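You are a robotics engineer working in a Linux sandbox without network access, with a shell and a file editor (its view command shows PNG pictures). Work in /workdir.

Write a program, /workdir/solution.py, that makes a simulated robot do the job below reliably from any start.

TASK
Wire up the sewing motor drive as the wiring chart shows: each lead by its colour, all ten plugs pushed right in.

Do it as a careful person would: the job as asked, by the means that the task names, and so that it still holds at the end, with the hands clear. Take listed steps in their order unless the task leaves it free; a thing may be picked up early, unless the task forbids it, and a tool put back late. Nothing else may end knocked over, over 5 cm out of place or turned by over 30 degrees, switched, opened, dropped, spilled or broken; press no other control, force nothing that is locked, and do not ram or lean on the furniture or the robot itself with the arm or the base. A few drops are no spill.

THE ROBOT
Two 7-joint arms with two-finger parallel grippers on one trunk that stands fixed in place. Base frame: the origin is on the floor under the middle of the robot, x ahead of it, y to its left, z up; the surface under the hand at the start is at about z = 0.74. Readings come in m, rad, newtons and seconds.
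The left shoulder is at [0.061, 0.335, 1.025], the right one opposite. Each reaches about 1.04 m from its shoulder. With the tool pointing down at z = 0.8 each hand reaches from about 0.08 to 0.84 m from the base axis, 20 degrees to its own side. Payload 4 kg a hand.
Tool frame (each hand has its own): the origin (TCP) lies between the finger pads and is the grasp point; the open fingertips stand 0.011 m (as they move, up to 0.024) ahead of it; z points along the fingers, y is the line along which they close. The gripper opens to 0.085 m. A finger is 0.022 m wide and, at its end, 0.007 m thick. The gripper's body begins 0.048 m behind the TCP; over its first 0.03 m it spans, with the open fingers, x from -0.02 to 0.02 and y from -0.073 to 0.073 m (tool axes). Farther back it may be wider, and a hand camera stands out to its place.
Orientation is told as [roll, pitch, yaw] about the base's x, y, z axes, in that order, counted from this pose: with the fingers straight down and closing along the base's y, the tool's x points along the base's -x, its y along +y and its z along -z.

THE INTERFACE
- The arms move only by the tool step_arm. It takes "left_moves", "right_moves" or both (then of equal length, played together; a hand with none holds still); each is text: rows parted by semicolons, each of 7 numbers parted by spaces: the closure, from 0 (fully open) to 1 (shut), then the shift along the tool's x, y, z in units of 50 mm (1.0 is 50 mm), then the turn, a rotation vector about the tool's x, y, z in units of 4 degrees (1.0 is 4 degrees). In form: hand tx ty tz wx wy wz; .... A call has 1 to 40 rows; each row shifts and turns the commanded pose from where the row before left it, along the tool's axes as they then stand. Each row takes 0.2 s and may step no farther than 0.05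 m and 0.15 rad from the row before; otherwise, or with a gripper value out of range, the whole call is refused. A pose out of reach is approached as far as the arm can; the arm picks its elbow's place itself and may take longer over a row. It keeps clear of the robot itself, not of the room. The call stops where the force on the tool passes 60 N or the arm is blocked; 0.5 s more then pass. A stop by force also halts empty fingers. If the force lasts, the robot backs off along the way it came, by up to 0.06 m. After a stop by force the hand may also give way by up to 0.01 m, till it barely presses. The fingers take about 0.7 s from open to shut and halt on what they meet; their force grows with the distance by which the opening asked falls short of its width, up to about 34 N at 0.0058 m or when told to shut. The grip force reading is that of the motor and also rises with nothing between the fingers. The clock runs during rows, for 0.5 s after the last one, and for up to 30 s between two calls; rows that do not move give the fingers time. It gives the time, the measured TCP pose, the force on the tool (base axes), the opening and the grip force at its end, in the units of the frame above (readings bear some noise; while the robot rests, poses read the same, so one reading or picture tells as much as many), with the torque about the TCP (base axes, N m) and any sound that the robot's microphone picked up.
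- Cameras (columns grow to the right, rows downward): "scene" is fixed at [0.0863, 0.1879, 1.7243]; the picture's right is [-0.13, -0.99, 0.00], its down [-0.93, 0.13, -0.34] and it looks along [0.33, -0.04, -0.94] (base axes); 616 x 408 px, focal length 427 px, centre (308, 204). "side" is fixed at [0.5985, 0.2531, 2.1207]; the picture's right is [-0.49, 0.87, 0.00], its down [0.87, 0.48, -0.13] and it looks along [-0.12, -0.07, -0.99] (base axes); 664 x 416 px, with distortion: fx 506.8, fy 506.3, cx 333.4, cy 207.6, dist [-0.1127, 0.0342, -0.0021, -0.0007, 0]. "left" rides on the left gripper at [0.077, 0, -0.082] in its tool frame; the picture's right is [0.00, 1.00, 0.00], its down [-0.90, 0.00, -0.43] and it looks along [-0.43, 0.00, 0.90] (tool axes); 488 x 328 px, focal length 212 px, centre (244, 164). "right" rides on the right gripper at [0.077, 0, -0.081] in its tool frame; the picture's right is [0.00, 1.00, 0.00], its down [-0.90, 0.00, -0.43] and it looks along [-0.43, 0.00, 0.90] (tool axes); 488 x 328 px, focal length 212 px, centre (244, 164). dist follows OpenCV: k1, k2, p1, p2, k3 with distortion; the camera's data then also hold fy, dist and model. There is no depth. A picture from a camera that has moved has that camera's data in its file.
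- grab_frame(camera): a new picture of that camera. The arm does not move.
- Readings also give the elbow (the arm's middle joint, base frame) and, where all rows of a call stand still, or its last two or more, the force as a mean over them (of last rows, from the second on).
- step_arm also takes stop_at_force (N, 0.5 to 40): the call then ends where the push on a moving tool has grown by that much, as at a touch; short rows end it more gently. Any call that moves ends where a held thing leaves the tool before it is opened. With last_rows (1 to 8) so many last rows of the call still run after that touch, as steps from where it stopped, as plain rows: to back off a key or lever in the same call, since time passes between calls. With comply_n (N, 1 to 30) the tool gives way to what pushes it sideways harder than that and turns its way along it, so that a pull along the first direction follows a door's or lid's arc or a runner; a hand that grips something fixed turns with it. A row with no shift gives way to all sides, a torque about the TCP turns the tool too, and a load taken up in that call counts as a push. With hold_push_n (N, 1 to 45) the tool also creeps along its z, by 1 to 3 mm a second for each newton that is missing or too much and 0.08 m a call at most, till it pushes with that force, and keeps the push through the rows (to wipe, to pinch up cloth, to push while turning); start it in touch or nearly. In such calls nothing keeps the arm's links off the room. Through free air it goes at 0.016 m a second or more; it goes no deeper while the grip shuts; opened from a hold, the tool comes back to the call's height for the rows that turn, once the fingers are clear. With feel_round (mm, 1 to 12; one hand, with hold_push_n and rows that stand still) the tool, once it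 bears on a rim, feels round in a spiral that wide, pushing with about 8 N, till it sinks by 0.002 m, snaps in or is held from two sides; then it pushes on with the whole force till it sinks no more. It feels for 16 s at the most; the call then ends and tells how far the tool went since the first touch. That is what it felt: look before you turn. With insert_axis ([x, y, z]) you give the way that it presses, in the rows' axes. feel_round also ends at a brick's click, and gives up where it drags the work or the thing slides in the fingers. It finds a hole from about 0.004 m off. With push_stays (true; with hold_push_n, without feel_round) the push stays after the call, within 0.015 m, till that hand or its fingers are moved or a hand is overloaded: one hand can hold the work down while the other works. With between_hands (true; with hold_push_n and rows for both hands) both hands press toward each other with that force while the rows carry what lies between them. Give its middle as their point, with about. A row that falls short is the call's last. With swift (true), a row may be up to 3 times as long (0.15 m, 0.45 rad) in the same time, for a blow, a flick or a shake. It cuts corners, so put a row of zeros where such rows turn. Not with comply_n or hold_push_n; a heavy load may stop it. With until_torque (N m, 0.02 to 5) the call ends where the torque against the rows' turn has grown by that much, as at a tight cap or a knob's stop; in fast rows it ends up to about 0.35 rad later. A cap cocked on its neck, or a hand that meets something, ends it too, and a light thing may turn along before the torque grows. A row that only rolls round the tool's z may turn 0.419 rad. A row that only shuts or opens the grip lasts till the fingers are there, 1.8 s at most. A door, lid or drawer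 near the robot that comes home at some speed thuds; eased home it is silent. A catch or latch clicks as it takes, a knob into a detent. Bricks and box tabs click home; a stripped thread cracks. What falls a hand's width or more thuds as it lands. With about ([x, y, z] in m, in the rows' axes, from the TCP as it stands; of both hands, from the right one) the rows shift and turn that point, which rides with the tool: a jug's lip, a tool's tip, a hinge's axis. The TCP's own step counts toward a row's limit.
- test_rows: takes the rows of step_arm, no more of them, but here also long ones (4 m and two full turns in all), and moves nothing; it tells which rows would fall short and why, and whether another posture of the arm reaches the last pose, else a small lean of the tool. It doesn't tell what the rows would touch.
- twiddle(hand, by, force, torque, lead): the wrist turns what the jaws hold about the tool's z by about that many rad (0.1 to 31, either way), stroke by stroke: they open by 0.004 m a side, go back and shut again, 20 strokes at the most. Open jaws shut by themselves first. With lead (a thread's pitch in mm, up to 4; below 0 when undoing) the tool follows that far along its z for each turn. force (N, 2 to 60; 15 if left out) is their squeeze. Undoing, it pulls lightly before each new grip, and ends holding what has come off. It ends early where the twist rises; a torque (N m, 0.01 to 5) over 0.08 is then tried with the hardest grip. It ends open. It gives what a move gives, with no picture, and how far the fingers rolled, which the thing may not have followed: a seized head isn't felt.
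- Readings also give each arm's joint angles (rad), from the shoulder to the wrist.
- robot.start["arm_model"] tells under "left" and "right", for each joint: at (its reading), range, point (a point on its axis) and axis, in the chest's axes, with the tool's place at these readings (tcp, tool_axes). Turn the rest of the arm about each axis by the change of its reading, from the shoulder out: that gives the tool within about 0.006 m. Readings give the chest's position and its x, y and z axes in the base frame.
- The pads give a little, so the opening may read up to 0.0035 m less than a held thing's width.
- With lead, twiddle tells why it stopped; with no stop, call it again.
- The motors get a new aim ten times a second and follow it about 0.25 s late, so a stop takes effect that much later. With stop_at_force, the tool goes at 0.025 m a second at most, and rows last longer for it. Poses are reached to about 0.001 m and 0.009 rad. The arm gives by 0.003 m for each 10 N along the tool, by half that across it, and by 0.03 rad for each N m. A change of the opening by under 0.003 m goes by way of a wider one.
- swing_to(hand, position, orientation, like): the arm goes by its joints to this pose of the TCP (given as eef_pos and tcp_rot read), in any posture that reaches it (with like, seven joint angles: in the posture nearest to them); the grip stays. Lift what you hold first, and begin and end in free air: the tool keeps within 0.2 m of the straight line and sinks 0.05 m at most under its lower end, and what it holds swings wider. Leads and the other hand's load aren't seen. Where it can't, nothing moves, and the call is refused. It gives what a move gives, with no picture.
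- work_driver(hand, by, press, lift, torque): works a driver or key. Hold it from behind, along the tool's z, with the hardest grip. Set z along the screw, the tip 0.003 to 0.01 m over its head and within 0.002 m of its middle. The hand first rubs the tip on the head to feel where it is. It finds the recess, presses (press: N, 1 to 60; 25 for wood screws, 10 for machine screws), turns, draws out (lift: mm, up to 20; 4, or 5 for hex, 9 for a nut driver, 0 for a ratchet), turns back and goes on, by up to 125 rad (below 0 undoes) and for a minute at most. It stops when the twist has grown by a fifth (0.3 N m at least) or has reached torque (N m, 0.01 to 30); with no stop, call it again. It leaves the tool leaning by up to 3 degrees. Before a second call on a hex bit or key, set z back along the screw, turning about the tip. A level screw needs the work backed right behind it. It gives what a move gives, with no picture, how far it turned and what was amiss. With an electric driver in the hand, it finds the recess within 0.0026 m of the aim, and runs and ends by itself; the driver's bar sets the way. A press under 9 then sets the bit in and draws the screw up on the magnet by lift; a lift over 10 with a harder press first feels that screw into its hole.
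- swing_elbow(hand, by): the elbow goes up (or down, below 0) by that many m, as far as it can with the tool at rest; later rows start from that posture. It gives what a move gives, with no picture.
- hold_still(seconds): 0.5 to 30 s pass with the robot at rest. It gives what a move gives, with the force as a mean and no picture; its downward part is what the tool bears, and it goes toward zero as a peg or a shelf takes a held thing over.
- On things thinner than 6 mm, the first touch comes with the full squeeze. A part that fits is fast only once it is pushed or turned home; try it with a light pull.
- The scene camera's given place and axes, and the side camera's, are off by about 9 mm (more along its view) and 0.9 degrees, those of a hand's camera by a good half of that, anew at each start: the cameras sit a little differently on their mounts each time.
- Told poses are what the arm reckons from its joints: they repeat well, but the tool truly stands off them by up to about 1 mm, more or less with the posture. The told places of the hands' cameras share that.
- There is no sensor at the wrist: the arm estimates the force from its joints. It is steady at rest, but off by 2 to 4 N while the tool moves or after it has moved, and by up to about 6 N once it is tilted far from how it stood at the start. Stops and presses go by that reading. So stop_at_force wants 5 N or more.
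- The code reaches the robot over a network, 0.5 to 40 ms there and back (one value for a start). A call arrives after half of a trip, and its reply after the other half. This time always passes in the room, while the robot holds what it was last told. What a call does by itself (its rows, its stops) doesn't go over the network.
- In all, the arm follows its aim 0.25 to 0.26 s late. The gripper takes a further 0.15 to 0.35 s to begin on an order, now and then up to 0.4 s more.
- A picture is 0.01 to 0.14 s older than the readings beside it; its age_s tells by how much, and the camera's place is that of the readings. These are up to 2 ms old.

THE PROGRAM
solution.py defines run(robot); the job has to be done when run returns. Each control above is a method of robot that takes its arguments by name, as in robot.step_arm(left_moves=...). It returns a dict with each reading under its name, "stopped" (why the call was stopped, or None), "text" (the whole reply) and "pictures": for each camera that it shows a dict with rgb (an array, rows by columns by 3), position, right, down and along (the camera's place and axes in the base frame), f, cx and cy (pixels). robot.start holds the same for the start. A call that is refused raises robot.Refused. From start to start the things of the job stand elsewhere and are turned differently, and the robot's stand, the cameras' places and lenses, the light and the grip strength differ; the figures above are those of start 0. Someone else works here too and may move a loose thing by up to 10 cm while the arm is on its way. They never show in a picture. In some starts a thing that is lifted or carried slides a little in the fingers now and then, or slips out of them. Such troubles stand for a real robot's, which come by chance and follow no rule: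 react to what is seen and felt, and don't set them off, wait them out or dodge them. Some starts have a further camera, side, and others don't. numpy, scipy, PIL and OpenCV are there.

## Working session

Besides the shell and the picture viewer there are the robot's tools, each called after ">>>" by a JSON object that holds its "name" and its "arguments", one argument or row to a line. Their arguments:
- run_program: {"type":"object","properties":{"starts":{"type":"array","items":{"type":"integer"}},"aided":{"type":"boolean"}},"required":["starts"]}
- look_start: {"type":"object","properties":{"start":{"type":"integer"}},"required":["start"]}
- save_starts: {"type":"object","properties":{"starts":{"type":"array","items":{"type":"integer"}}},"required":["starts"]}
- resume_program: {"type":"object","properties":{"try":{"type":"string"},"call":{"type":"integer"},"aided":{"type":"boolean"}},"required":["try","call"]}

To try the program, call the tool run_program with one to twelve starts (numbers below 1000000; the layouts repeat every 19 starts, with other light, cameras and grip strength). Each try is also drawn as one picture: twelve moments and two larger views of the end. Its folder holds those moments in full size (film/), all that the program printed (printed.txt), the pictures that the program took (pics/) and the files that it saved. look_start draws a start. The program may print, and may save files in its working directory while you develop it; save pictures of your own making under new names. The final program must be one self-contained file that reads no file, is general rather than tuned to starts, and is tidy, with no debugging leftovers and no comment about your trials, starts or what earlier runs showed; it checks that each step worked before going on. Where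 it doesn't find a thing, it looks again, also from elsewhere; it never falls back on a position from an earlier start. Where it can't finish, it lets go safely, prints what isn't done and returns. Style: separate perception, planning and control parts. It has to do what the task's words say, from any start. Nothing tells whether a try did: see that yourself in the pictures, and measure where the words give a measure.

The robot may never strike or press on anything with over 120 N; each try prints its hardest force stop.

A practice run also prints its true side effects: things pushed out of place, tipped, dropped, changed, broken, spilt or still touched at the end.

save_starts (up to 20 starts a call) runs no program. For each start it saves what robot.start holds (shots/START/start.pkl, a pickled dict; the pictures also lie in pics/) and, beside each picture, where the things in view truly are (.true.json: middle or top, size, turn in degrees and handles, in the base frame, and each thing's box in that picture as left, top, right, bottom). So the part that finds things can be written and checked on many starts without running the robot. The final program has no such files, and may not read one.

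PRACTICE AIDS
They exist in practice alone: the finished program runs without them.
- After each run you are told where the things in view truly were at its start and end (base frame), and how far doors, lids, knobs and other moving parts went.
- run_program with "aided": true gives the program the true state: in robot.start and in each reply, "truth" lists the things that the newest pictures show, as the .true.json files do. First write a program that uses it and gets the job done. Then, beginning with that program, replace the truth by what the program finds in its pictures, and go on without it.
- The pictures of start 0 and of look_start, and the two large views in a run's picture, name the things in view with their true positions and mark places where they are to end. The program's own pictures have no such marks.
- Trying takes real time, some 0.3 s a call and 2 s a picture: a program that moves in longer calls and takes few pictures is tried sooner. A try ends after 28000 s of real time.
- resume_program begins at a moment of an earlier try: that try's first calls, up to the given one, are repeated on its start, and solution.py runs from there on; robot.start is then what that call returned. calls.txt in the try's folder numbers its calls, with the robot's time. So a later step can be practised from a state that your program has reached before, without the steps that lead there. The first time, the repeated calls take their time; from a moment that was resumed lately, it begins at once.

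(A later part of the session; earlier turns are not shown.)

```bash
cd /workdir && ls && cat build.sh && wc -l src/*.py dev/*.py && cat src/a_head.py src/b_view.py
```

```text
__pycache__
build.sh
cal.pkl
cal2.pkl
dev
lib.py
mont.py
old
pics
runs
sh.py
shots
solution.py
src
start0
t1.py
t2.py
t3.py
t4.py
t5.py
t6.py
t7.py
t8.py
tr.py
view
#!/bin/bash
# build.sh [dev files...]: src + dev overlays -> solution.py
cd /workdir
cat src/*.py "$@" > solution.py
python3 -m py_compile solution.py && wc -l solution.py
   68 src/a_head.py
   55 src/b_view.py
   72 src/c_board.py
   50 src/d_fingers.py
   82 src/e_sockets.py
   44 src/f_chart.py
  139 src/g_leads.py
   65 src/k_arm.py
  180 src/l_plan.py
   68 src/m_arm.py
  230 src/n_job.py
   31 dev/log.py
   20 dev/survey.py
   36 dev/trace.py
 1140 total
"""Wire up the sewing motor drive: ten plugs, each into the socket that the chart shows."""
from collections import Counter
from dataclasses import dataclass, replace
from itertools import product

import cv2
import numpy as np
from scipy import ndimage
from scipy.optimize import least_squares
from scipy.spatial.transform import Rotation

# The workplace and its parts (m).
TABLE_Z = 0.74
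COLOURS = ("black", "blue", "yellow", "red", "green")
HUES = np.array([227.0, 54.0, 359.0, 132.0])
LEAST_TINTS = (0.25, 0.42, 0.42, 0.16)
BODY_RADIUS = 0.0065
BODY_LENGTH = 0.024
BOOT_LENGTH = 0.012
PIN_LENGTHS = (0.0095, 0.0095, 0.0095, 0.0095, 0.014)
CABLE_RADIUS = 0.002
LYING_Z = TABLE_Z + BODY_RADIUS
BOARD_LIP = 0.008

# The hand (m, tool frame).
OPEN_WIDTH = 0.0852
FINGERTIP = 0.024
FINGER_HALF = 0.011
FINGER_THICKNESS = 0.007
CAMERA_IN_TOOL = np.array([0.077, 0.0, -0.0813])
CAMERA_AXES = np.array([[0.0, 1.0, 0.0], [-0.9026, 0.0, -0.4305], [-0.4305, 0.0, 0.9026]]).T
FINGERS_DOWN = np.diag([-1.0, 1.0, -1.0])
UP = np.array([0.0, 0.0, 1.0])

# A plug is held a little behind its middle, with the fingers tilted so that the hand keeps off the fronts.
GRIP_BEHIND = 0.004
TILT = 0.14


class Trouble(Exception):
    """A step that did not work and that cannot be mended."""


# ------------------------------------------------------------------ geometry

def turn(vector):
    return Rotation.from_rotvec(vector).as_matrix()


def turn_vector(matrix):
    return Rotation.from_matrix(matrix).as_rotvec()


def heading(yaw):
    return np.array([np.cos(yaw), np.sin(yaw), 0.0])


def wrap(angle):
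    return (angle + np.pi) % (2 * np.pi) - np.pi


def attitude(yaw, tilt=0.0, lean=0.0):
    """Tool axes with the camera trailing the heading yaw; the fingers tilt ahead and lean to the left."""
    return turn([0, 0, yaw]) @ turn([lean, 0, 0]) @ turn([0, -tilt, 0]) @ FINGERS_DOWN


def at_height(point, z):
    return np.array([point[0], point[1], z])


# ------------------------------------------------------------------ perception: cameras

class View:
    """A picture taken with the tool at place and axes. mount: the camera's shift and turn on the hand."""

    def __init__(self, picture, place, axes, mount):
        self.rgb = np.asarray(picture["rgb"], np.float32)
        self.focal = np.array([picture["f"], picture.get("fy", picture["f"])])
        self.centre = np.array([picture["cx"], picture["cy"]]) - 0.5
        self.place, self.axes, self.mount = place, axes, mount

    def pose(self, mount=None):
        """Place and axes of the camera."""
        mount = self.mount if mount is None else mount
        return self.place + self.axes @ (CAMERA_IN_TOOL + mount[:3]), self.axes @ CAMERA_AXES @ turn(mount[3:])

    def project(self, points, mount=None):
        place, axes = self.pose(mount)
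        local = (points - place) @ axes
        return local[..., :2] / np.maximum(local[..., 2:], 1e-3) * self.focal + self.centre

    def project_own(self, points, mount=None):
        """Pixels of points that are given in the tool frame."""
        return self.project(self.place + points @ self.axes.T, mount)

    def on_plane(self, pixels, point, normal):
        place, axes = self.pose()
        flat = (np.asarray(pixels, float) - self.centre) / self.focal
        rays = np.concatenate([flat, np.ones_like(flat[..., :1])], -1) @ axes.T
        return place + rays * (((point - place) @ normal) / (rays @ normal))[..., None]

    def sample(self, image, points, outside=0.0):
        """The values of an image of this view at a grid of points."""
        return lookup(image, self.project(points), outside)


def lookup(image, pixels, outside=0.0):
    pixels = np.clip(pixels, -1e4, 1e4).astype(np.float32)
    return cv2.remap(image, pixels[..., 0], pixels[..., 1], cv2.INTER_LINEAR,
                     borderMode=cv2.BORDER_CONSTANT, borderValue=(outside,) * 4)


def grid(origin, down, across, rows, columns):
    """Points origin + row * down + column * across."""
    return origin + np.multiply.outer(rows, down)[:, None] + np.multiply.outer(columns, across)[None]


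def blur(image, sigma):
    return cv2.GaussianBlur(image, (0, 0), sigma)


def disc(radius):
    return cv2.getStructuringElement(cv2.MORPH_ELLIPSE, (2 * int(radius) + 1,) * 2)
```

```bash
cd /workdir && cat src/k_arm.py src/l_plan.py
```

```text
# ------------------------------------------------------------------ planning: the arm's postures

class Chain:
    """Kinematics of one arm."""

    def __init__(self, start, side):
        model = start["arm_model"][side]
        chest, origin = np.array(start["chest axes"]).T, np.array(start["chest position"])
        self.at = np.array(model["at"])
        self.limits = np.array(model["range"])
        self.points = np.array(model["point"]) @ chest.T + origin
        self.axes = np.array(model["axis"]) @ chest.T
        self.tcp = chest @ np.array(model["tcp"]) + origin
        self.tool = chest @ np.array(model["tool_axes"]).T
        self.shoulder = self.points[1]
        self.wrist_in_tool = self.tool.T @ (self.points[5] - self.tcp)

    def reach(self, place, axes):
        """From the shoulder to the wrist."""
        return place + axes @ self.wrist_in_tool - self.shoulder

    def reaches(self, place, axes):
        """Whether the tool gets there from the working posture, with some stretch and some roll to spare."""
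        reach, ahead = self.reach(place, axes), -axes[:, 0]
        roll = wrap(np.arctan2(ahead[1], ahead[0]) - np.arctan2(reach[1], reach[0]))
        return 0.22 < np.linalg.norm(reach) < 0.69 and abs(roll) < 2.45

    def forward(self, angles):
        whole, shift = np.eye(3), np.zeros(3)
        points, axes = [], []
        for point, axis, step in zip(self.points, self.axes, turn(self.axes * (angles - self.at)[:, None])):
            points.append(whole @ point + shift)
            axes.append(whole @ axis)
            shift = shift + whole @ (point - step @ point)
            whole = whole @ step
        return whole @ self.tcp + shift, whole @ self.tool, np.array(points), np.array(axes)

    def posture(self, place, axes):
        """Joint angles with the elbow up and a little to the right, and the wrist bent back, or None.

        In this posture the hand turns far both ways, and the left elbow stays off the wall.
        """
        reach = self.reach(place, axes)
        left = np.cross(UP, reach) / np.linalg.norm(reach[:2])
        offset = -np.interp(np.linalg.norm(reach), [0.55, 0.73], [0.13, 0.03])
        angles = np.array([np.arctan2(reach[1], reach[0]) * self.axes[0, 2], 0.6, 0, 1.8, 0, 0.7, 0])
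        for _ in range(80):
            tcp, tool, points, joints = self.forward(angles)
            error = np.r_[place - tcp, 0.3 * turn_vector(axes @ tool.T),
                          offset - left @ (points[3] - self.shoulder)]
            if np.abs(error).max() < 3e-4:
                break
            swivel = np.cross(joints, points[3] - points) @ left * (np.arange(7) < 3)
            slopes = np.vstack([np.cross(joints, tcp - points).T, 0.3 * joints.T, swivel])
            change = np.linalg.solve(slopes.T @ slopes + 1e-4 * np.eye(7), slopes.T @ error)
            angles += change * min(1.0, 0.4 / np.abs(change).max())
        else:
            return None
        if wrap(angles[1]) < 0:
            angles = angles * [1, -1, 1, 1, 1, 1, 1] + np.pi * np.array([1, 0, 1, 0, 0, 0, 0])
        if wrap(angles[5]) > 0:
            angles = angles * [1, 1, 1, 1, 1, -1, 1] + np.pi * np.array([0, 0, 0, 0, 1, 0, 1])
        return wrap(angles)


# ------------------------------------------------------------------ planning: grips

@dataclass
class Socket:
    number: int
    place: np.ndarray
    colour: int
    filled: bool = False


@dataclass
class Grip:
    """How the fingers take a lying plug or cable. gap: from the table to the shut fingers' lowest corner."""
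    point: np.ndarray
    radius: float
    opening: float
    yaw: float
    tilt: float = 0.0
    lean: float = 0.0
    gap: float = 0.0
    cost: float = 0.0

    @property
    def axes(self):
        return attitude(self.yaw, self.tilt, self.lean)

    @property
    def hold(self):
        """Where the gripped point lies in the tool frame."""
        x, up = FINGER_HALF * np.clip(3 * (self.tilt - np.clip(self.tilt, -TILT, TILT)), -0.7, 0.7), self.axes[2]
        corner = np.array([FINGER_HALF, self.radius + FINGER_THICKNESS])
        lowest = FINGERTIP * up[2] - corner @ np.abs(up[:2]) - x * up[0]
        return np.array([x, 0.0, (lowest - self.gap + self.radius) / up[2]])

    @property
    def place(self):
        return at_height(self.point, TABLE_Z + self.radius) - self.axes @ self.hold


def hand_outline(opening):
    """Points on the outside of the hand and of its camera (tool frame)."""
    back, half = np.arange(0.0, 0.16, 0.008), opening / 2
    wide = np.interp(back, [0.0, 0.02, 0.047, 0.09, 0.11, 0.16], [0.007 + half, 0.01 + half, 0.031 + half, 0.066, 0.066, 0.045])
    deep = np.interp(back, [0.03, 0.04, 0.09, 0.1], [FINGER_HALF, 0.018, 0.02, 0.04])
    quarter = np.vstack([np.c_[np.full_like(back, FINGER_HALF), wide, FINGERTIP - back],
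                         np.c_[deep, np.minimum(wide, 0.03), FINGERTIP - back]])
    camera = CAMERA_IN_TOOL + np.array(list(product((-0.025, 0.025), repeat=3)))
    return np.vstack([camera] + [quarter * [x, y, 1] for x, y in product((-1, 1), repeat=2)])


class Planner:
    """Chooses grips and resting places on a map of the table."""

    def __init__(self, table, sockets, chain, failed):
        self.table, self.face, self.sockets, self.chain, self.failed = table, table.face, sockets, chain, failed
        self.to_bulky = ndimage.distance_transform_edt(~table.bulky).astype(np.float32) * table.CELL
        right, left = self.face.right, self.face.left
        # Each block: its span along the board, how far it stands out from the fronts, and its height.
        blocks = [(right, left, BOARD_LIP, 0.018), (right, left, 0.0, 0.09), (-9, 9, -0.05, 0.14), (left + 0.13, 9, 9, 9)]
        seated = [self.face.along_of(socket.place) for socket in sockets if socket.filled]
        self.blocks = np.array(blocks + [(along - 0.007, along + 0.007, 0.05, 0.048) for along in seated]).T

    def clearance(self, place, axes, opening):
        """The least room between the hand and what is not a loose lead."""
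        points = place + hand_outline(opening) @ axes.T
        along, out, height = (part[:, None] for part in
                              (self.face.along_of(points), self.face.out_of(points), points[:, 2] - TABLE_Z))
        first, last, stands_out, top = self.blocks
        to_blocks = np.max([first - along, along - last, out - stands_out, height - top], 0)
        to_bulky = np.maximum(lookup(self.to_bulky, self.table.cells(points)[:, None], 1.0), height - 0.08)
        return min(to_blocks.min(), to_bulky.min())

    def possible(self, grip, room=0.004):
        place, axes = grip.place, grip.axes
        return (self.chain.reaches(place, axes) and abs(wrap(grip.yaw - self.face.yaw)) < 3.05
                and self.clearance(place, axes, grip.opening) > room)

    def crowding(self, colour, grips):
        """For each grip, how much other leads are in the fingers' way; from 1 on it is likely to fail.

        Fingers that stay above the cables on the table mind only plugs, and what lies on top.
        """
        others = np.delete(self.table.leads, colour, 0).max(0)
        plugs = blur(others, 4.0) - 0.05
        costs = np.zeros(len(grips))
        for kind in {(grip.radius, grip.opening, grip.gap) for grip in grips}:
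            alike = [index for index, grip in enumerate(grips) if (grip.radius, grip.opening, grip.gap) == kind]
            poses = np.array([grips[index].point for index in alike]), [grips[index].yaw for index in alike]
            radius, outer = kind[0], kind[1] / 2 + FINGER_THICKNESS
            low = 3 if kind[2] > CABLE_RADIUS else 25
            for layer, across, weight in ((others, (radius - 0.002, outer), low),
                                          (self.table.leads[colour], (radius + 0.005, outer), low),
                                          (plugs, (radius, outer + 0.002), 25), (others, (0.0, radius / 2), 15)):
                way = patch((-FINGER_HALF - 0.002, FINGER_HALF + 0.002), across)
                costs[alike] += weight * ramp(self.table.under(layer, way, *poses), 0.5, 0.8).mean(1)
        return costs

    def failures(self, grip):
        return sum(np.linalg.norm((grip.point - other.point)[:2]) < 0.015 and grip.radius == other.radius
                   for other in self.failed)

    def cheapest(self, grips):
        return next((grip for grip in sorted(grips, key=lambda each: each.cost) if self.possible(grip)), None)

    def wiring_grip(self, plug):
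        """A deep grip that is good for pushing the plug in, or None. Its cost tells how crowded it is."""
        point = plug.centre - GRIP_BEHIND * heading(plug.yaw)
        grips = [Grip(point, BODY_RADIUS, opening, plug.yaw, TILT, lean)
                 for opening in (0.025, 0.021) for lean in (0.0, 0.07, -0.07, 0.13, -0.13)]
        for grip, crowding in zip(grips, self.crowding(plug.colour, grips)):
            grip.cost = crowding + self.failures(grip) + abs(grip.lean) + 0.1 * (grip.opening < 0.025)
        return self.cheapest(grips)

    def shifting_grip(self, plug):
        """A grip on the plug or its cable that is good for moving the plug elsewhere, or None."""
        grips = [Grip(plug.centre + shift * heading(plug.yaw), BODY_RADIUS, opening, plug.yaw + back, 0.0, lean, gap,
                      cost=abs(lean) + 10 * abs(shift) + 0.1 * back + 100 * max(gap, 0) + 0.1 * (opening < 0.024))
                 for shift, opening, back in product((0.0, 0.008, -0.008), (0.024, 0.021), (0.0, np.pi))
                 for lean, gap in [(0.0, 0.004)] + [(lean, -0.0005) for lean in np.radians([0, 8, -8, 14, -14, 20, -20])]]
        points, yaws = self.table.cable(plug, 0.22)
        for index in range(2, len(points), 2):
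            grips += [Grip(points[index], CABLE_RADIUS, 0.015, yaws[index] + back + askew, tilt, lean, -0.0005,
                           cost=0.5 + 0.03 * index + 2 * abs(lean) + abs(askew) + abs(tilt))
                      for back, askew, tilt, lean in
                      product((0.0, np.pi), (0.0, 0.3, -0.3), (0.0, 0.45, -0.45), (0.0, 0.14, -0.14))]
        for grip, crowding in zip(grips, self.crowding(plug.colour, grips)):
            grip.cost += crowding + self.failures(grip)
        return self.cheapest(grips)

    def resting_grip(self, plug, grip):
        """The grip as it will be when the plug is laid down, or None.

        A good place is near, free and well in view, and leaves the stiff cable neither bent nor pushed.
        """
        span = np.arange(-0.15, 0.151, 0.01)
        by_cable = np.linalg.norm(plug.centre - grip.point)
        ahead, aside, twists = (part.ravel() for part in np.meshgrid(
            span, span, np.radians(np.arange(-90, 91, 22.5) if by_cable < 0.06 else [0.0])))
        shifts = np.c_[ahead, aside, 0 * ahead]
        follows = np.interp(by_cable, [0.06, 0.16], [1.0, 0.6])
        centres = grip.point + follows * shifts + Rotation.from_euler("z", twists[:, None]).apply(plug.centre - grip.point)
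        yaws, anchor = plug.yaw + twists, self.table.cable(plug, 0.15)[0][-1]
        taken = np.maximum(np.delete(self.table.leads, plug.colour, 0).max(0), ~self.table.seen | self.table.bulky)
        around = patch((-0.03, 0.025), (0.002, 0.028), 0.005)
        stretch = np.linalg.norm(centres - anchor, axis=1) - np.linalg.norm(plug.centre - anchor)
        costs = (12 * self.table.under(blur(taken, 3.0), around, centres, yaws, 1.0).mean(1)
                 + 4 * np.linalg.norm(shifts, axis=1) + 5 * np.maximum(-stretch, 0) + 0.15 * np.abs(twists)
                 + 0.5 * np.abs(wrap(yaws - np.arctan2(*(centres - anchor).T[1::-1])))
                 + 40 * np.maximum(np.abs(self.face.out_of(centres) - 0.145) - 0.06, 0))
        for socket in self.sockets:
            if socket.filled and socket.colour == plug.colour:
                costs += 40 * np.maximum(np.linalg.norm(centres - socket.place, axis=1) - 0.27, 0)
        for index in np.argsort(costs)[:1500]:
            resting = replace(grip, point=grip.point + shifts[index], yaw=grip.yaw + twists[index], gap=0.003)
            later = Grip(centres[index], BODY_RADIUS, 0.025, yaws[index], TILT)
            if np.linalg.norm(centres[index] - plug.centre) > 0.02 and self.possible(resting) and self.possible(later, 0.02):
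                return resting
        return None

    def next_plug(self, colours, last_colour):
        """The plug to deal with next and its socket, or None.

        A lead that is half done comes first, then the one nearest to the board, since the finished
        leads come to lie over that part of the table. Of its plugs, one that leaves no room for
        the hand comes first, then the one whose way to its socket draws the lead along.
        """
        leads = []
        for colour in colours:
            free = [socket for socket in self.sockets if socket.colour == colour and not socket.filled]
            plugs = sorted(self.table.plugs(colour)[:len(free)], key=lambda plug: -self.face.along_of(plug.centre))
            if free and len(plugs) == len(free):
                out = min([self.face.out_of(plug.centre) for plug in plugs] + [0.055] * (colour == last_colour))
                leads.append((len(free) + out, list(zip(plugs, free))))
        if not leads:
            return None
        pairs = min(leads, key=lambda lead: lead[0])[1]
        middle = np.mean([plug.centre for plug, _ in pairs], 0)
        return max(pairs, key=lambda pair: (self.wiring_grip(pair[0]) is None, np.linalg.norm(pair[1].place - middle)))
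```

```bash
cd /workdir && cat src/m_arm.py src/n_job.py dev/trace.py dev/log.py
```

```text
# ------------------------------------------------------------------ control: one arm

class Arm:
    """One arm with its hand and camera. place and axes are the measured pose of the tool."""

    def __init__(self, robot, side):
        self.robot, self.side = robot, side
        self.chain = Chain(robot.start, side)
        self.opening = OPEN_WIDTH
        self.mount = np.zeros(6)
        self.note(robot.start)

    def note(self, reply):
        """Take in the readings. False if the arm was stopped or fell short."""
        self.text = reply.get("text") or ""
        self.place = np.array(reply[f"{self.side}_eef_pos"])
        self.axes = Rotation.from_euler("xyz", reply[f"{self.side}_tcp_rot"]).as_matrix() @ FINGERS_DOWN
        self.width = reply[f"{self.side}_gripper_width"]
        return reply.get("stopped") is None and "out of reach" not in self.text

    def rows(self, poses, step):
        """Rows that lead in straight lines through the poses."""
        rows, start, start_axes = [], self.place, self.axes
        for place, axes in poses:
            twist = turn_vector(start_axes.T @ axes)
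            count = int(max(1, np.ceil(np.linalg.norm(place - start) / step), np.ceil(np.linalg.norm(twist) / 0.148)))
            for index in range(count):
                shift = (start_axes @ turn(twist * index / count)).T @ (place - start) / count
                rows.append(np.r_[shift / 0.05, np.degrees(twist / count) / 4])
            start, start_axes = place, axes
        return rows

    def play(self, rows, **options):
        closure = 1 - self.opening / OPEN_WIDTH
        text = "; ".join(" ".join(f"{value:.5f}" for value in (closure, *row)) for row in rows)
        return self.note(self.robot.step_arm(**{f"{self.side}_moves": text}, **options))

    def move(self, *poses, opening=None, step=0.045, **options):
        """Go through the poses. False if the arm was stopped or fell short."""
        if opening is not None:
            self.opening = opening
        rows = self.rows(poses, step)
        return all(self.play(rows[first:first + 40], **options) for first in range(0, len(rows), 40))

    def shift(self, by, **options):
        return self.move((self.place + by, self.axes), **options)

    def grip(self, opening):
        self.opening = opening
        self.play([np.zeros(6)] * 2)

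    def swing(self, place, axes):
        """Go to a pose by the joints, into the working posture."""
        return self.note(self.robot.swing_to(
            hand=self.side, position=place.tolist(),
            orientation=Rotation.from_matrix(axes @ FINGERS_DOWN).as_euler("xyz").tolist(),
            like=self.chain.posture(place, axes).tolist()))

    def look(self):
        picture = self.robot.grab_frame(camera=self.side)["pictures"][self.side]
        return View(picture, self.place, self.axes, self.mount)

    def look_from(self, place, axes):
        """A picture with the hand open; it is true to the measured pose, even if the arm fell short."""
        self.move((place, axes), opening=OPEN_WIDTH)
        return self.look()


# ------------------------------------------------------------------ control: the survey

def find_edge(arm):
    """The board's front edge and the colour of the table."""
    for place in ((0.48, 0.1, 1.02), (0.43, -0.03, 1.05), (0.54, 0.2, 1.05), (0.37, 0.2, 1.08)):
        arm.swing(np.array(place), attitude(0.0))
        view = arm.look()
        white = table_colour(view)
        edge = find_board(view, white)
        if edge:
            return edge, white
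    raise Trouble("the board was not found")


def find_colours(arm, edge):
    """The sockets' colours, from the left, as the chart behind the board shows them."""
    middle = (edge.left + edge.right) / 2
    for aside, out, z, tilt in ((0.03, 0.0, 0.99, 0.87), (0.08, -0.02, 0.98, 0.95), (-0.02, 0.0, 1.01, 0.8),
                                (0.12, 0.03, 0.97, 1.0), (0.05, 0.05, 1.03, 0.85)):
        colours = read_chart(arm.look_from(edge.at(middle + aside, out, z), attitude(edge.yaw, tilt)))
        if colours:
            return colours
    raise Trouble("the chart could not be read")


def measure_sockets(arm, edge, count):
    """The plane of the fronts and the sockets' places. This also tells the arm where its camera sits."""
    face, views = replace(edge, point=edge.at(0.0, -0.003)), []
    for aside, out, z in ((0.0, 0.03, 0.85), (0.03, 0.035, 0.84), (-0.02, 0.04, 0.86)):
        stops = np.linspace(edge.right + 0.09, edge.left - 0.07, 6) + aside
        if views and abs(edge.along_of(arm.place) - stops[-1]) < 0.2:
            stops = stops[::-1]
        views += [arm.look_from(edge.at(along, out, z), attitude(edge.yaw, 0.43)) for along in stops]
        pads, mount = find_pads(views)
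        for view in views:
            view.mount = mount
        sightings = find_sockets(views, face, count)
        if sightings:
            mount, fitted_face, places, misfit = adjust(sightings, face, pads, mount)
            trace("survey", None, misfit, len(sightings))
            if misfit < 1.5:
                arm.mount = mount
                return fitted_face, places
    raise Trouble("the sockets were not found")


# ------------------------------------------------------------------ control: the job

class Job:
    """The left hand surveys the bench and then wires it, plug by plug."""

    def __init__(self, robot):
        self.arm, self.idle_arm = Arm(robot, "left"), Arm(robot, "right")
        self.face = self.white = None
        self.sockets, self.failed = [], []
        self.round, self.shifts = 0, Counter()

    def survey(self):
        arm = self.arm
        self.idle_arm.move((np.array([0.3, -0.52, 1.05]), attitude(0.0)))
        edge, self.white = find_edge(arm)
        colours = find_colours(arm, edge)
        self.face, places = measure_sockets(arm, edge, len(colours))
        self.sockets = [Socket(index + 1, place + 0.0007 * UP, colour)
                        for index, (place, colour) in enumerate(zip(places, colours))]
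        arm.move((self.face.at(self.face.along_of(arm.place), 0.1, 0.93), attitude(self.face.yaw)))

    def overview(self):
        """A map of the table; the viewpoints differ a little from round to round."""
        face, table = self.face, Map(self.face, self.white)
        middle = (face.left + face.right) / 2 + 0.025 * np.sin(2 * self.round)
        out = 0.135 + 0.012 * np.cos(2 * self.round)
        for along in sorted((middle + 0.17, middle - 0.12), key=lambda each: abs(each - face.along_of(self.arm.place))):
            table.add(self.arm.look_from(face.at(along, out, 0.97), attitude(face.yaw)))
        return table

    def planner(self, table):
        return Planner(table, self.sockets, self.arm.chain, self.failed)

    def look_closely(self, table, plug, grip):
        """The plug as a near picture shows it, or None if it is not there."""
        face, axes = self.face, attitude(grip.yaw)
        spot = (plug.centre + grip.point) / 2 + (0.03 + 0.015 * np.sin(2 * self.round)) * heading(grip.yaw)
        place = face.at(min(face.along_of(spot), face.left + 0.05), max(face.out_of(spot), 0.06), 0.88)
        while not self.arm.chain.reaches(place, axes) and face.out_of(place) < 0.2:
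            place = place - 0.01 * face.inward
        table.add(self.arm.look_from(place, axes))
        return next((each for each in table.plugs(plug.colour) if np.linalg.norm(each.centre - plug.centre) < 0.025), None)

    def take(self, grip):
        """Close the fingers on the lead. If they don't hold it as planned, they let go and come up again."""
        arm, place, axes = self.arm, grip.place, grip.axes
        above = place - 0.025 * axes[:, 2]
        arm.move((at_height(above, arm.place[2]), axes), (above + 0.02 * UP, axes), opening=grip.opening)
        arm.move((above, axes), step=0.01)
        arm.move((place, axes), step=0.004, stop_at_force=12)
        if np.linalg.norm(arm.place - place) < 0.004:
            arm.grip(0.0)
            if 0.5 * grip.radius < arm.width < 2 * grip.radius + 0.0015 + 0.004 * (grip.tilt != TILT):
                return True
        print(f"The grip failed: {arm.width * 1000:.1f} mm wide, {np.linalg.norm(arm.place - place) * 1000:.1f} mm off.")
        self.failed.append(grip)
        self.let_go(grip.opening)
        return False

    def let_go(self, opening):
        arm = self.arm
        arm.grip(opening)
        above = arm.place - 0.03 * arm.axes[:, 2]
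        arm.move((above, arm.axes), (at_height(above, 0.88), arm.axes), step=0.025)

    def lay_down(self, grip):
        arm, place, axes = self.arm, grip.place, grip.axes
        arm.move((at_height(place, arm.place[2]), axes), (place + 0.015 * UP, axes), step=0.025)
        arm.move((place, axes), step=0.004, stop_at_force=10)
        trace("down", None, arm.width, (arm.place - place).round(4))
        self.let_go(grip.opening)

    def shift_plug(self, planner, plug):
        """Lay the plug where the fingers can take it well."""
        grip = planner.shifting_grip(plug)
        resting = grip and planner.resting_grip(plug, grip)
        trace("shift", plug, grip, resting)
        self.shifts[plug.colour] += 1
        if resting and self.take(grip):
            above = self.arm.place - 0.02 * self.arm.axes[:, 2]
            self.arm.move((above, grip.axes), (above + 0.03 * UP, grip.axes), step=0.015)
            self.lay_down(resting)

    def socket_axes(self, socket):
        """The hand's attitude at a socket: it leans toward the shoulder as far as the reach asks for."""
        for lean in np.radians(np.arange(0, 31, 3)):
            axes = attitude(self.face.yaw, TILT, -lean)
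            if self.arm.chain.reaches(socket.place + axes @ [0.01, 0.0, -FINGERTIP], axes):
                break
        return axes

    def wire(self, plug, grip, socket):
        """Take the plug and push it into the socket."""
        arm, face = self.arm, self.face
        if not self.take(grip):
            return
        pin = PIN_LENGTHS[plug.colour]
        tip = (plug.centre + (BODY_LENGTH / 2 + pin) * heading(plug.yaw) - arm.place) @ arm.axes * [1, 0, 1]
        axes = self.socket_axes(socket)

        def before(out, up=0.0):
            return socket.place - out * face.inward + up * UP - axes @ tip, axes

        trace("gripped", plug, tip, arm.look())
        above = arm.place - 0.02 * arm.axes[:, 2]
        arm.move((above, grip.axes), step=0.01)
        lifted = at_height(above, 0.845)
        turning = face.at(face.along_of(lifted), max(face.out_of(lifted), 0.09), 0.845)
        arm.move((lifted, grip.axes), (turning, grip.axes), before(0.06, 0.045), before(0.015, 0.03), before(0.008), step=0.03)
        trace("before", plug, tip, arm.look())
        if arm.width < BODY_RADIUS:
            print("The plug slipped out of the fingers.")
            self.let_go(0.025)
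            return
        arm.move(before(0.004), step=0.004)
        arm.move(before(-pin - 0.03), step=0.002, stop_at_force=17)
        depth = -face.out_of(arm.place + arm.axes @ tip)
        trace("pushed", plug, depth - pin, arm.text)
        if "snap" not in arm.text:
            arm.move(before(0.002), step=0.004)
            trace("before", plug, tip, arm.look())
            arm.play([np.zeros(6)] * 3, hold_push_n=20, feel_round=6, insert_axis=(face.inward @ arm.axes).tolist())
            depth = -face.out_of(arm.place + arm.axes @ tip)
            trace("felt", plug, depth - pin, arm.text)
        if "snap" in arm.text:
            socket.filled, self.shifts[plug.colour] = True, 0
            self.let_go(0.025)
            trace("seated", plug, socket, arm.look())
        else:
            arm.shift(-0.03 * face.inward, step=0.01)
            arm.shift(0.03 * UP)
            self.lay_down(Grip(face.at(face.along_of(socket.place), 0.13), BODY_RADIUS, 0.025, face.yaw, TILT, gap=0.003))

    def attend(self, table, plug, socket):
        """Look at the plug from near by, then wire it or shift it."""
        planner = self.planner(table)
        grip = planner.wiring_grip(plug) or planner.shifting_grip(plug)
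        plug = grip and self.look_closely(table, plug, grip)
        if not plug:
            trace("lost", None)
            return
        planner = self.planner(table)
        grip = planner.wiring_grip(plug)
        trace("close", plug, grip, table)
        if grip and grip.cost < 1 + 0.4 * self.shifts[plug.colour]:
            self.wire(plug, grip, socket)
        else:
            self.shift_plug(planner, plug)

    def press_home(self, socket):
        """Feel for the plug in its socket and push it once more: work on the other leads may have loosened it."""
        arm, axes = self.arm, self.socket_axes(socket)
        place = socket.place - (BODY_LENGTH / 2 + GRIP_BEHIND + 0.001) * self.face.inward - axes @ [0.0, 0.0, 0.019]
        above = place - 0.035 * axes[:, 2] - 0.005 * self.face.inward
        arm.move((at_height(above, 0.86), axes), (above, axes), opening=0.025)
        arm.move((place, axes), step=0.005, stop_at_force=10)
        arm.grip(0.0)
        start = arm.place
        socket.filled = arm.width > BODY_RADIUS
        if socket.filled:
            arm.shift(0.03 * self.face.inward, step=0.003, stop_at_force=16)
        trace("pressed", None, socket.number, arm.width, ((start - place) * 1000).round(1), ((arm.place - start) * 1000).round(1), "snap" in arm.text)
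        self.let_go(0.025)

    def work(self):
        self.survey()
        spent, colour = Counter(), None
        for self.round in range(ROUNDS):
            colours = {socket.colour for socket in self.sockets if not socket.filled and spent[socket.colour] < 12}
            if not colours:
                break
            table = self.overview()
            pair = self.planner(table).next_plug(colours, colour)
            trace("overview", pair and pair[0], pair, table)
            if pair:
                colour = pair[0].colour
                spent[colour] += 1
                self.attend(table, *pair)
        for socket in self.sockets:
            if socket.filled:
                self.press_home(socket)
        self.overview()

ROUNDS=30
_TR=[]
def _true_plug(colour,near):
    T=[t for t in _R.truth if t['name']==COLOURS[colour]+' plug'] if _R.truth else []
    return min(T,key=lambda t:np.linalg.norm(t['centre']-near)) if T else None
def _mm(v): return np.round(np.asarray(v)*1000,1)
def _g(g): return g and 'r%.1f o%.0f yaw%.0f t%.0f l%.0f gap%.1f cost%.2f out%.3f al%.3f'%(g.radius*1e3,g.opening*1e3,np.degrees(wrap(g.yaw)),np.degrees(g.tilt),np.degrees(g.lean),g.gap*1e3,g.cost,_J.face.out_of(g.point),_J.face.along_of(g.point))
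def _note(*a):
    _TR.append('[%d %.1f] '%(_R.n,_R.t)+' '.join(str(x) for x in a))
def trace(what,plug,*a):
    arm=_J.arm; c=COLOURS[plug.colour] if plug else ''
    if what=='overview': _note(what,c,a[0] and (a[0][1].number,plug.centre[:2].round(3),round(np.degrees(plug.yaw)),round(float(plug.score),2)))
    elif what=='close':
        t=_true_plug(plug.colour,plug.centre)
        e=t and plug.centre-t['centre']
        _note(' ',what,'score %.2f'%plug.score,t and _mm([e@heading(plug.yaw),e@heading(plug.yaw+np.pi/2),e[2]]),_g(a[0]))
    elif what=='shift': _note(' ',what,_g(a[0]),'->',_g(a[1]))
    elif what in('gripped','before'):
        t=_true_plug(plug.colour,arm.place)
        _note(' ',what,'w%.1f'%(arm.width*1e3),'tip',_mm(a[0]),t and ('true',_mm((t['centre']-arm.place)@arm.axes),t['tilt']))
    elif what in('pushed','felt'):
        _note(' ',what,'depth-pin',_mm(a[0]),'F',_R.log[-1][3]['left_ft_force'],'snap' in a[1],(_R.log[-1][3]['stopped'] or '')[:60] if 'snap' not in a[1] else '')
    elif what=='seated':
        t=_true_plug(plug.colour,a[0].place)
        _note(' ',what,t and (_mm(t['centre']-a[0].place),t['tilt']))
    else: _note(' ',what,c,*a)
def _job(robot):
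    global _J
    _J=Job(robot)
    try: _J.work()
    finally:
        _pickle.dump(dict(mount=_J.arm.mount,face=_J.face and _J.face.__dict__,white=_J.white,sockets=[s.__dict__ for s in _J.sockets]),open('cal.pkl','wb'))
        open('trace.txt','w').write('\n'.join(_TR)+'\n')
        print('filled',sum(s.filled for s in _J.sockets))
run=logged(_job)


import pickle as _pickle, time as _time, traceback as _tb
class _Log:
    def __init__(self, robot):
        self._r=robot; self.start=robot.start; self.Refused=robot.Refused; self.log=[]; self.n=0; self.truth={}; self.t=0
    def __getattr__(self,name):
        f=getattr(self._r,name)
        def call(**k):
            r=f(**k); self.n+=1
            self.t=r.get('time_s',self.t)
            e={a:b for a,b in r.items() if a!='pictures'}
            e['pictures']={c:{a:b for a,b in p.items() if a!='rgb'} for c,p in r.get('pictures',{}).items()}
            self.log.append((self.n,name,k,e))
            if 'truth' in r: self.truth=r['truth']
            return r
        return call
    def save(self):
        _pickle.dump(self.log,open('log.pkl','wb'))
_print=print
def print(*a):
    _print("[%d %.1f]"%(_R.n,_R.t),*a); _note(*a)
def logged(job):
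    def run(robot):
        global _R
        np.set_printoptions(precision=4,suppress=True,linewidth=200)
        _R=_Log(robot)
        try: job(_R)
        except Exception: _print(_tb.format_exc())
        finally: _R.save()
    return run
```

```bash
cd /workdir && cat src/c_board.py src/d_fingers.py src/e_sockets.py src/f_chart.py
```

```text
# ------------------------------------------------------------------ perception: the board

@dataclass
class Edge:
    """A level line across the robot's front: through point, its normal at the heading yaw."""
    point: np.ndarray
    yaw: float
    left: float = 0.0
    right: float = 0.0

    @property
    def inward(self):
        return heading(self.yaw)

    @property
    def along(self):
        return heading(self.yaw + np.pi / 2)

    def at(self, along, out=0.0, z=TABLE_Z):
        return at_height(self.point + along * self.along - out * self.inward, z)

    def out_of(self, points):
        return (self.point - points) @ self.inward

    def along_of(self, points):
        return (points - self.point) @ self.along

    def on_board(self, points):
        along = self.along_of(points)
        return (self.out_of(points) < BOARD_LIP) & (along > self.right - 0.01) & (along < self.left + 0.01)


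def table_colour(view):
    """The colour of the bare table, from the part of it below the camera."""
    place, _ = view.pose()
    span = np.arange(-1.0, 1.0, 0.02) * (place[2] - TABLE_Z)
    points = grid(at_height(place, TABLE_Z), [1, 0, 0], [0, 1, 0], 0.35 * span + 0.03, span)
    values = view.sample(view.rgb, points, -1e4).reshape(-1, 3)
    values = values[values.min(1) > 0]
    values = values[values.sum(1) >= np.percentile(values.sum(1), 50)]
    return np.median(values, 0).astype(np.float32)


def find_board(view, white):
    """The wooden board's front edge with its two ends, or None."""
    step = 0.002
    outs, alongs = np.arange(-0.30, 0.20, step), np.arange(-0.65, 0.65, step)
    image = woodiness(view.rgb / white)
    best, best_score = None, 0.0
    for yaw in np.radians(np.arange(-15, 15.1, 0.5)):
        edge = Edge(np.array([0.55, 0.05, TABLE_Z + 0.008]), yaw)
        points = grid(edge.point, -edge.inward, edge.along, outs, alongs)
        wood = view.sample(image, points)
        ridge = np.clip(wood[:-7] - wood[7:], 0, 0.15)
        for row in np.argsort(-ridge.sum(1))[:3]:
            run = longest_run(ndimage.uniform_filter1d(ridge[row], 3) > 0.05)
            if 0.45 < len(run) * step < 0.75 and ridge[row, run].sum() > best_score:
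                best_score = ridge[row, run].sum()
                best = Edge(edge.at(0.0, outs[row] + 0.004), yaw, alongs[run[-1]], alongs[run[0]])
    return best


def longest_run(found):
    runs, _ = ndimage.label(ndimage.binary_closing(found, np.ones(7)))
    return np.flatnonzero(found & (runs == np.argmax(np.bincount(runs, found))))


def woodiness(flat):
    hue, saturation, value = cv2.split(cv2.cvtColor(blur(flat, 0.7), cv2.COLOR_RGB2HSV))
    return (saturation * (np.abs(hue - 33) < 15) * (value > 0.2)).astype(np.float32)


# ------------------------------------------------------------------ perception: the camera's place on the hand

def pad_outline():
    """Points on the outline of the open finger pads (tool frame), and points just outside of them."""
    half, tip, root = 0.011, 0.0090, -0.0248
    edges = [((half, 0.0450, tip), (half, 0.0480, tip), (0, 0, 1), 6),
             ((0.008, 0.0414, tip), (-0.004, 0.0414, tip), (0, -1, 0), 6),
             ((-half, 0.0430, 0.004), (-half, 0.0430, -0.021), (0, -1, 0), 8),
             ((-half, 0.0440, root), (-half, 0.0455, root), (0, 0, -1), 2),
             ((half, 0.0495, 0.007), (half, 0.0495, 0.002), (0, 1, 0), 4)]
    points = np.vstack([np.linspace(first, last, count) for first, last, _, count in edges])
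    along = np.vstack([np.tile(np.subtract(last, first), (count, 1)) for first, last, _, count in edges])
    outward = np.vstack([np.tile(out, (count, 1)) for _, _, out, count in edges])
    return [np.vstack([part, part * [1, -1, 1]]) for part in (points, along, outward * 0.001)]


def find_pads(views):
    """The pads' outline in pictures of the open hand: tool points, their pixels and the outline's normals."""
    view = views[0]
    grey = blur(np.mean([each.rgb.mean(2) for each in views], 0), 0.7)
    points, along, outward = pad_outline()
    pixels = view.project_own(points)
    normals = (view.project_own(points + 0.01 * along) - pixels) @ [[0, 1], [-1, 0]]
    normals *= np.sign(np.sum(normals * (view.project_own(points + outward) - pixels), 1, keepdims=True))
    normals /= np.linalg.norm(normals, axis=1, keepdims=True)

    span = np.arange(-0.018, 0.0181, 0.0012)
    shifts = np.stack(np.meshgrid(span, span, span), -1).reshape(-1, 1, 3)
    tried = view.project_own(points - shifts, np.zeros(6))
    shade = np.log(grey + 10)
    contrast = lookup(shade, tried + 2 * normals) - lookup(shade, tried - 2 * normals)
    mount = np.r_[shifts[np.argmax(np.minimum(contrast, 0.9).sum(1)), 0], 0, 0, 0]

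    for reach in (3.0, 2.0):
        steps = np.arange(-reach, reach + 0.01, 0.1)
        lines = view.project_own(points, mount)[:, None] + steps[:, None] * normals[:, None]
        slope = lookup(grey, lines + 0.7 * normals[:, None]) - lookup(grey, lines - 0.7 * normals[:, None])
        weight = np.maximum(slope - 0.6 * slope.max(1, keepdims=True), 1e-9)
        pads = points, (lines * weight[..., None]).sum(1) / weight.sum(1, keepdims=True), normals
        mount = least_squares(lambda tried_mount: mount_misfit(view, pads, tried_mount), mount,
                              loss="soft_l1", x_scale=0.005).x
    return pads, mount


def mount_misfit(view, pads, mount):
    points, pixels, normals = pads
    off = np.sum((view.project_own(points, mount) - pixels) * normals, 1)
    return np.r_[off / 0.7, mount[:3] / 0.005, mount[3:] / 0.004]


# ------------------------------------------------------------------ perception: the sockets

def ring(inner, outer):
    """A filter that averages between two radii (pixels)."""
    span = np.arange(-np.ceil(outer) - 1, np.ceil(outer) + 2)
    radius = np.hypot(*np.meshgrid(span, span))
    weight = np.clip(radius - inner + 0.5, 0, 1) * np.clip(outer - radius + 0.5, 0, 1)
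    return (weight / weight.sum()).astype(np.float32)


def peak_near(image, row, column):
    """The middle of the hill that a pixel lies on, to a fraction of a pixel."""
    span = np.arange(-4, 5)
    for _ in range(3):
        patch = cv2.getRectSubPix(image, (9, 9), (float(column), float(row)))
        weight = np.maximum(patch - 0.6 * patch.max(), 1e-9)
        row, column = row + weight.sum(1) @ span / weight.sum(), column + weight.sum(0) @ span / weight.sum()
    return row, column


def find_holes(view, face):
    """Round holes in plain surroundings on the plane of the fronts: their places and how clear they are."""
    step = 0.0005
    corner = face.at(face.along_of(view.place) - 0.125, 0.0, TABLE_Z + 0.012)
    points = grid(corner, UP, face.along, np.arange(0, 0.06, step), np.arange(0, 0.25, step))
    shade = np.log(view.sample(view.rgb.mean(2), points) + 25)
    contrast = np.max([cv2.filter2D(shade, -1, ring(radius, radius + 2)) - cv2.filter2D(shade, -1, ring(-1, radius - 2))
                       for radius in (4.0, 6.0)], 0)
    angles = np.arange(0, 2 * np.pi, np.pi / 12)
    circle = np.array([np.cos(angles), np.sin(angles)]).T
    smooth, holes = blur(shade, 1.0), []
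    for row, column in np.argwhere((contrast == ndimage.maximum_filter(contrast, 13)) & (contrast > 0.04)):
        exact = np.array(peak_near(contrast, row, column))
        around = lookup(smooth, exact[::-1] + np.multiply.outer(np.arange(4, 19), circle))
        around = around - around.mean(1, keepdims=True)
        uneven = (around - around @ circle @ circle.T * 2 / len(angles)).std()
        clarity = min(contrast[row, column], 0.3) / (uneven + 0.005)
        if clarity > 3:
            holes.append((corner + step * (exact[0] * UP + exact[1] * face.along), clarity))
    return holes


def find_sockets(views, face, count):
    """Sightings (view, pixel, socket) of the row of sockets, numbered from the left, or None."""
    seen = [(view, point, clarity) for view in views for point, clarity in find_holes(view, face)
            if face.right < face.along_of(point) < face.left]
    if len(seen) < count:
        return None
    points, clarity = np.array([each[1] for each in seen]), np.array([each[2] for each in seen])
    along = face.along_of(points)
    lines = [np.abs(points[:, 2] - z - slope * (along - along.mean())) < 0.002
             for z in np.arange(TABLE_Z + 0.015, TABLE_Z + 0.07, 0.001) for slope in np.arange(-0.03, 0.031, 0.005)]
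    row = np.flatnonzero(max(lines, key=lambda inside: (clarity[inside] ** 2).sum()))
    row = row[np.argsort(-along[row])]
    groups = np.split(row, np.flatnonzero(np.diff(along[row]) < -0.008) + 1)
    strength = np.array([clarity[group].sum() for group in groups] + [0.0])
    order = np.argsort(-strength)
    if len(groups) < count or strength[order[count]] > 0.7 * strength[order[count - 1]]:
        return None
    return [(seen[index][0], seen[index][0].project(points[index]), socket)
            for socket, group in enumerate(sorted(order[:count])) for index in groups[group]]


def adjust(sightings, face, pads, mount):
    """Fit the camera's mount, the plane of the fronts and the sockets to all sightings and to the pads."""
    count = sightings[-1][2] + 1
    first = {socket: view.on_plane(pixel, face.point, face.inward) for view, pixel, socket in sightings}
    start = np.array([[face.along_of(first[socket]), first[socket][2]] for socket in range(count)])

    def unpack(values):
        plane = Edge(face.at(0.0, values[6]), face.yaw + values[7], face.left, face.right)
        return values[:6], plane, np.array([plane.at(along, 0.0, z) for along, z in values[8:].reshape(-1, 2)])

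    def misfit(values):
        tried, _, sockets = unpack(values)
        off = np.array([view.project(sockets[socket], tried) - pixel for view, pixel, socket in sightings])
        return np.r_[off.ravel() / 0.5, np.diff(sockets[:, 2]) / 0.0005, mount_misfit(sightings[0][0], pads, tried)]

    fit = least_squares(misfit, np.r_[mount, 0.0, 0.0, start.ravel()], loss="soft_l1", x_scale=0.005)
    return (*unpack(fit.x), np.median(np.abs(fit.fun[:2 * len(sightings)])))


# ------------------------------------------------------------------ perception: colours and the chart

def ink_of(image, radius):
    """How much of each primary is missing, compared with the light ground within radius (pixels)."""
    ground = blur(cv2.morphologyEx(blur(image, 1.0), cv2.MORPH_CLOSE, disc(radius)), radius / 3)
    return 1 - image / np.maximum(ground, 1.0)


def tint_of(ink):
    """Hue as the angle of a complex number, and the colour's strength as its size."""
    return -ink @ np.exp(2j * np.pi / 3 * np.arange(3)).astype(np.complex64)


def colour_of(ink, least=0.15):
    """The index into COLOURS that fits the ink best: black where its tint is less than least."""
    tint = tint_of(ink)
    nearest = np.argmax((tint[..., None] * np.exp(-1j * np.radians(HUES)).astype(np.complex64)).real, -1)
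    return np.where(np.abs(tint) > least * ink.max(-1), nearest + 1, 0)


def read_chart(view):
    """The colour that belongs into each socket, from the left, or None.

    The chart marks the sockets with a row of dots, two of each colour.
    """
    upright = np.ascontiguousarray(view.rgb[::-1, ::-1])
    ink = blur(ink_of(upright, 5), 1.2)
    height, width = ink.shape[:2]
    wanted = sorted(2 * list(range(len(COLOURS))))
    votes = Counter()
    for slope in np.arange(-0.12, 0.121, 0.015):
        sheared = cv2.warpAffine(ink, np.array([[1, 0, 0], [slope, 1, -slope * width / 2]]), (width, height))
        depth, colour = sheared.max(2), colour_of(sheared)
        dots = depth - ndimage.grey_opening(depth, (1, 11))
        dots *= dots == ndimage.maximum_filter1d(dots, 7, 1)
        for row in np.flatnonzero((dots > 0.15).sum(1) >= len(wanted)):
            *best, spare = np.argsort(-dots[row])[:len(wanted) + 1]
            order = colour[row, sorted(best)].tolist()
            if sorted(order) == wanted:
                votes[tuple(order)] += (dots[row, best[-1]] - dots[row, spare]) ** 2
    (order, most), (_, second) = (votes.most_common(2) + [(None, 0)] * 2)[:2]
    return list(order) if most > 0.05 and most > 3 * second else None
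```

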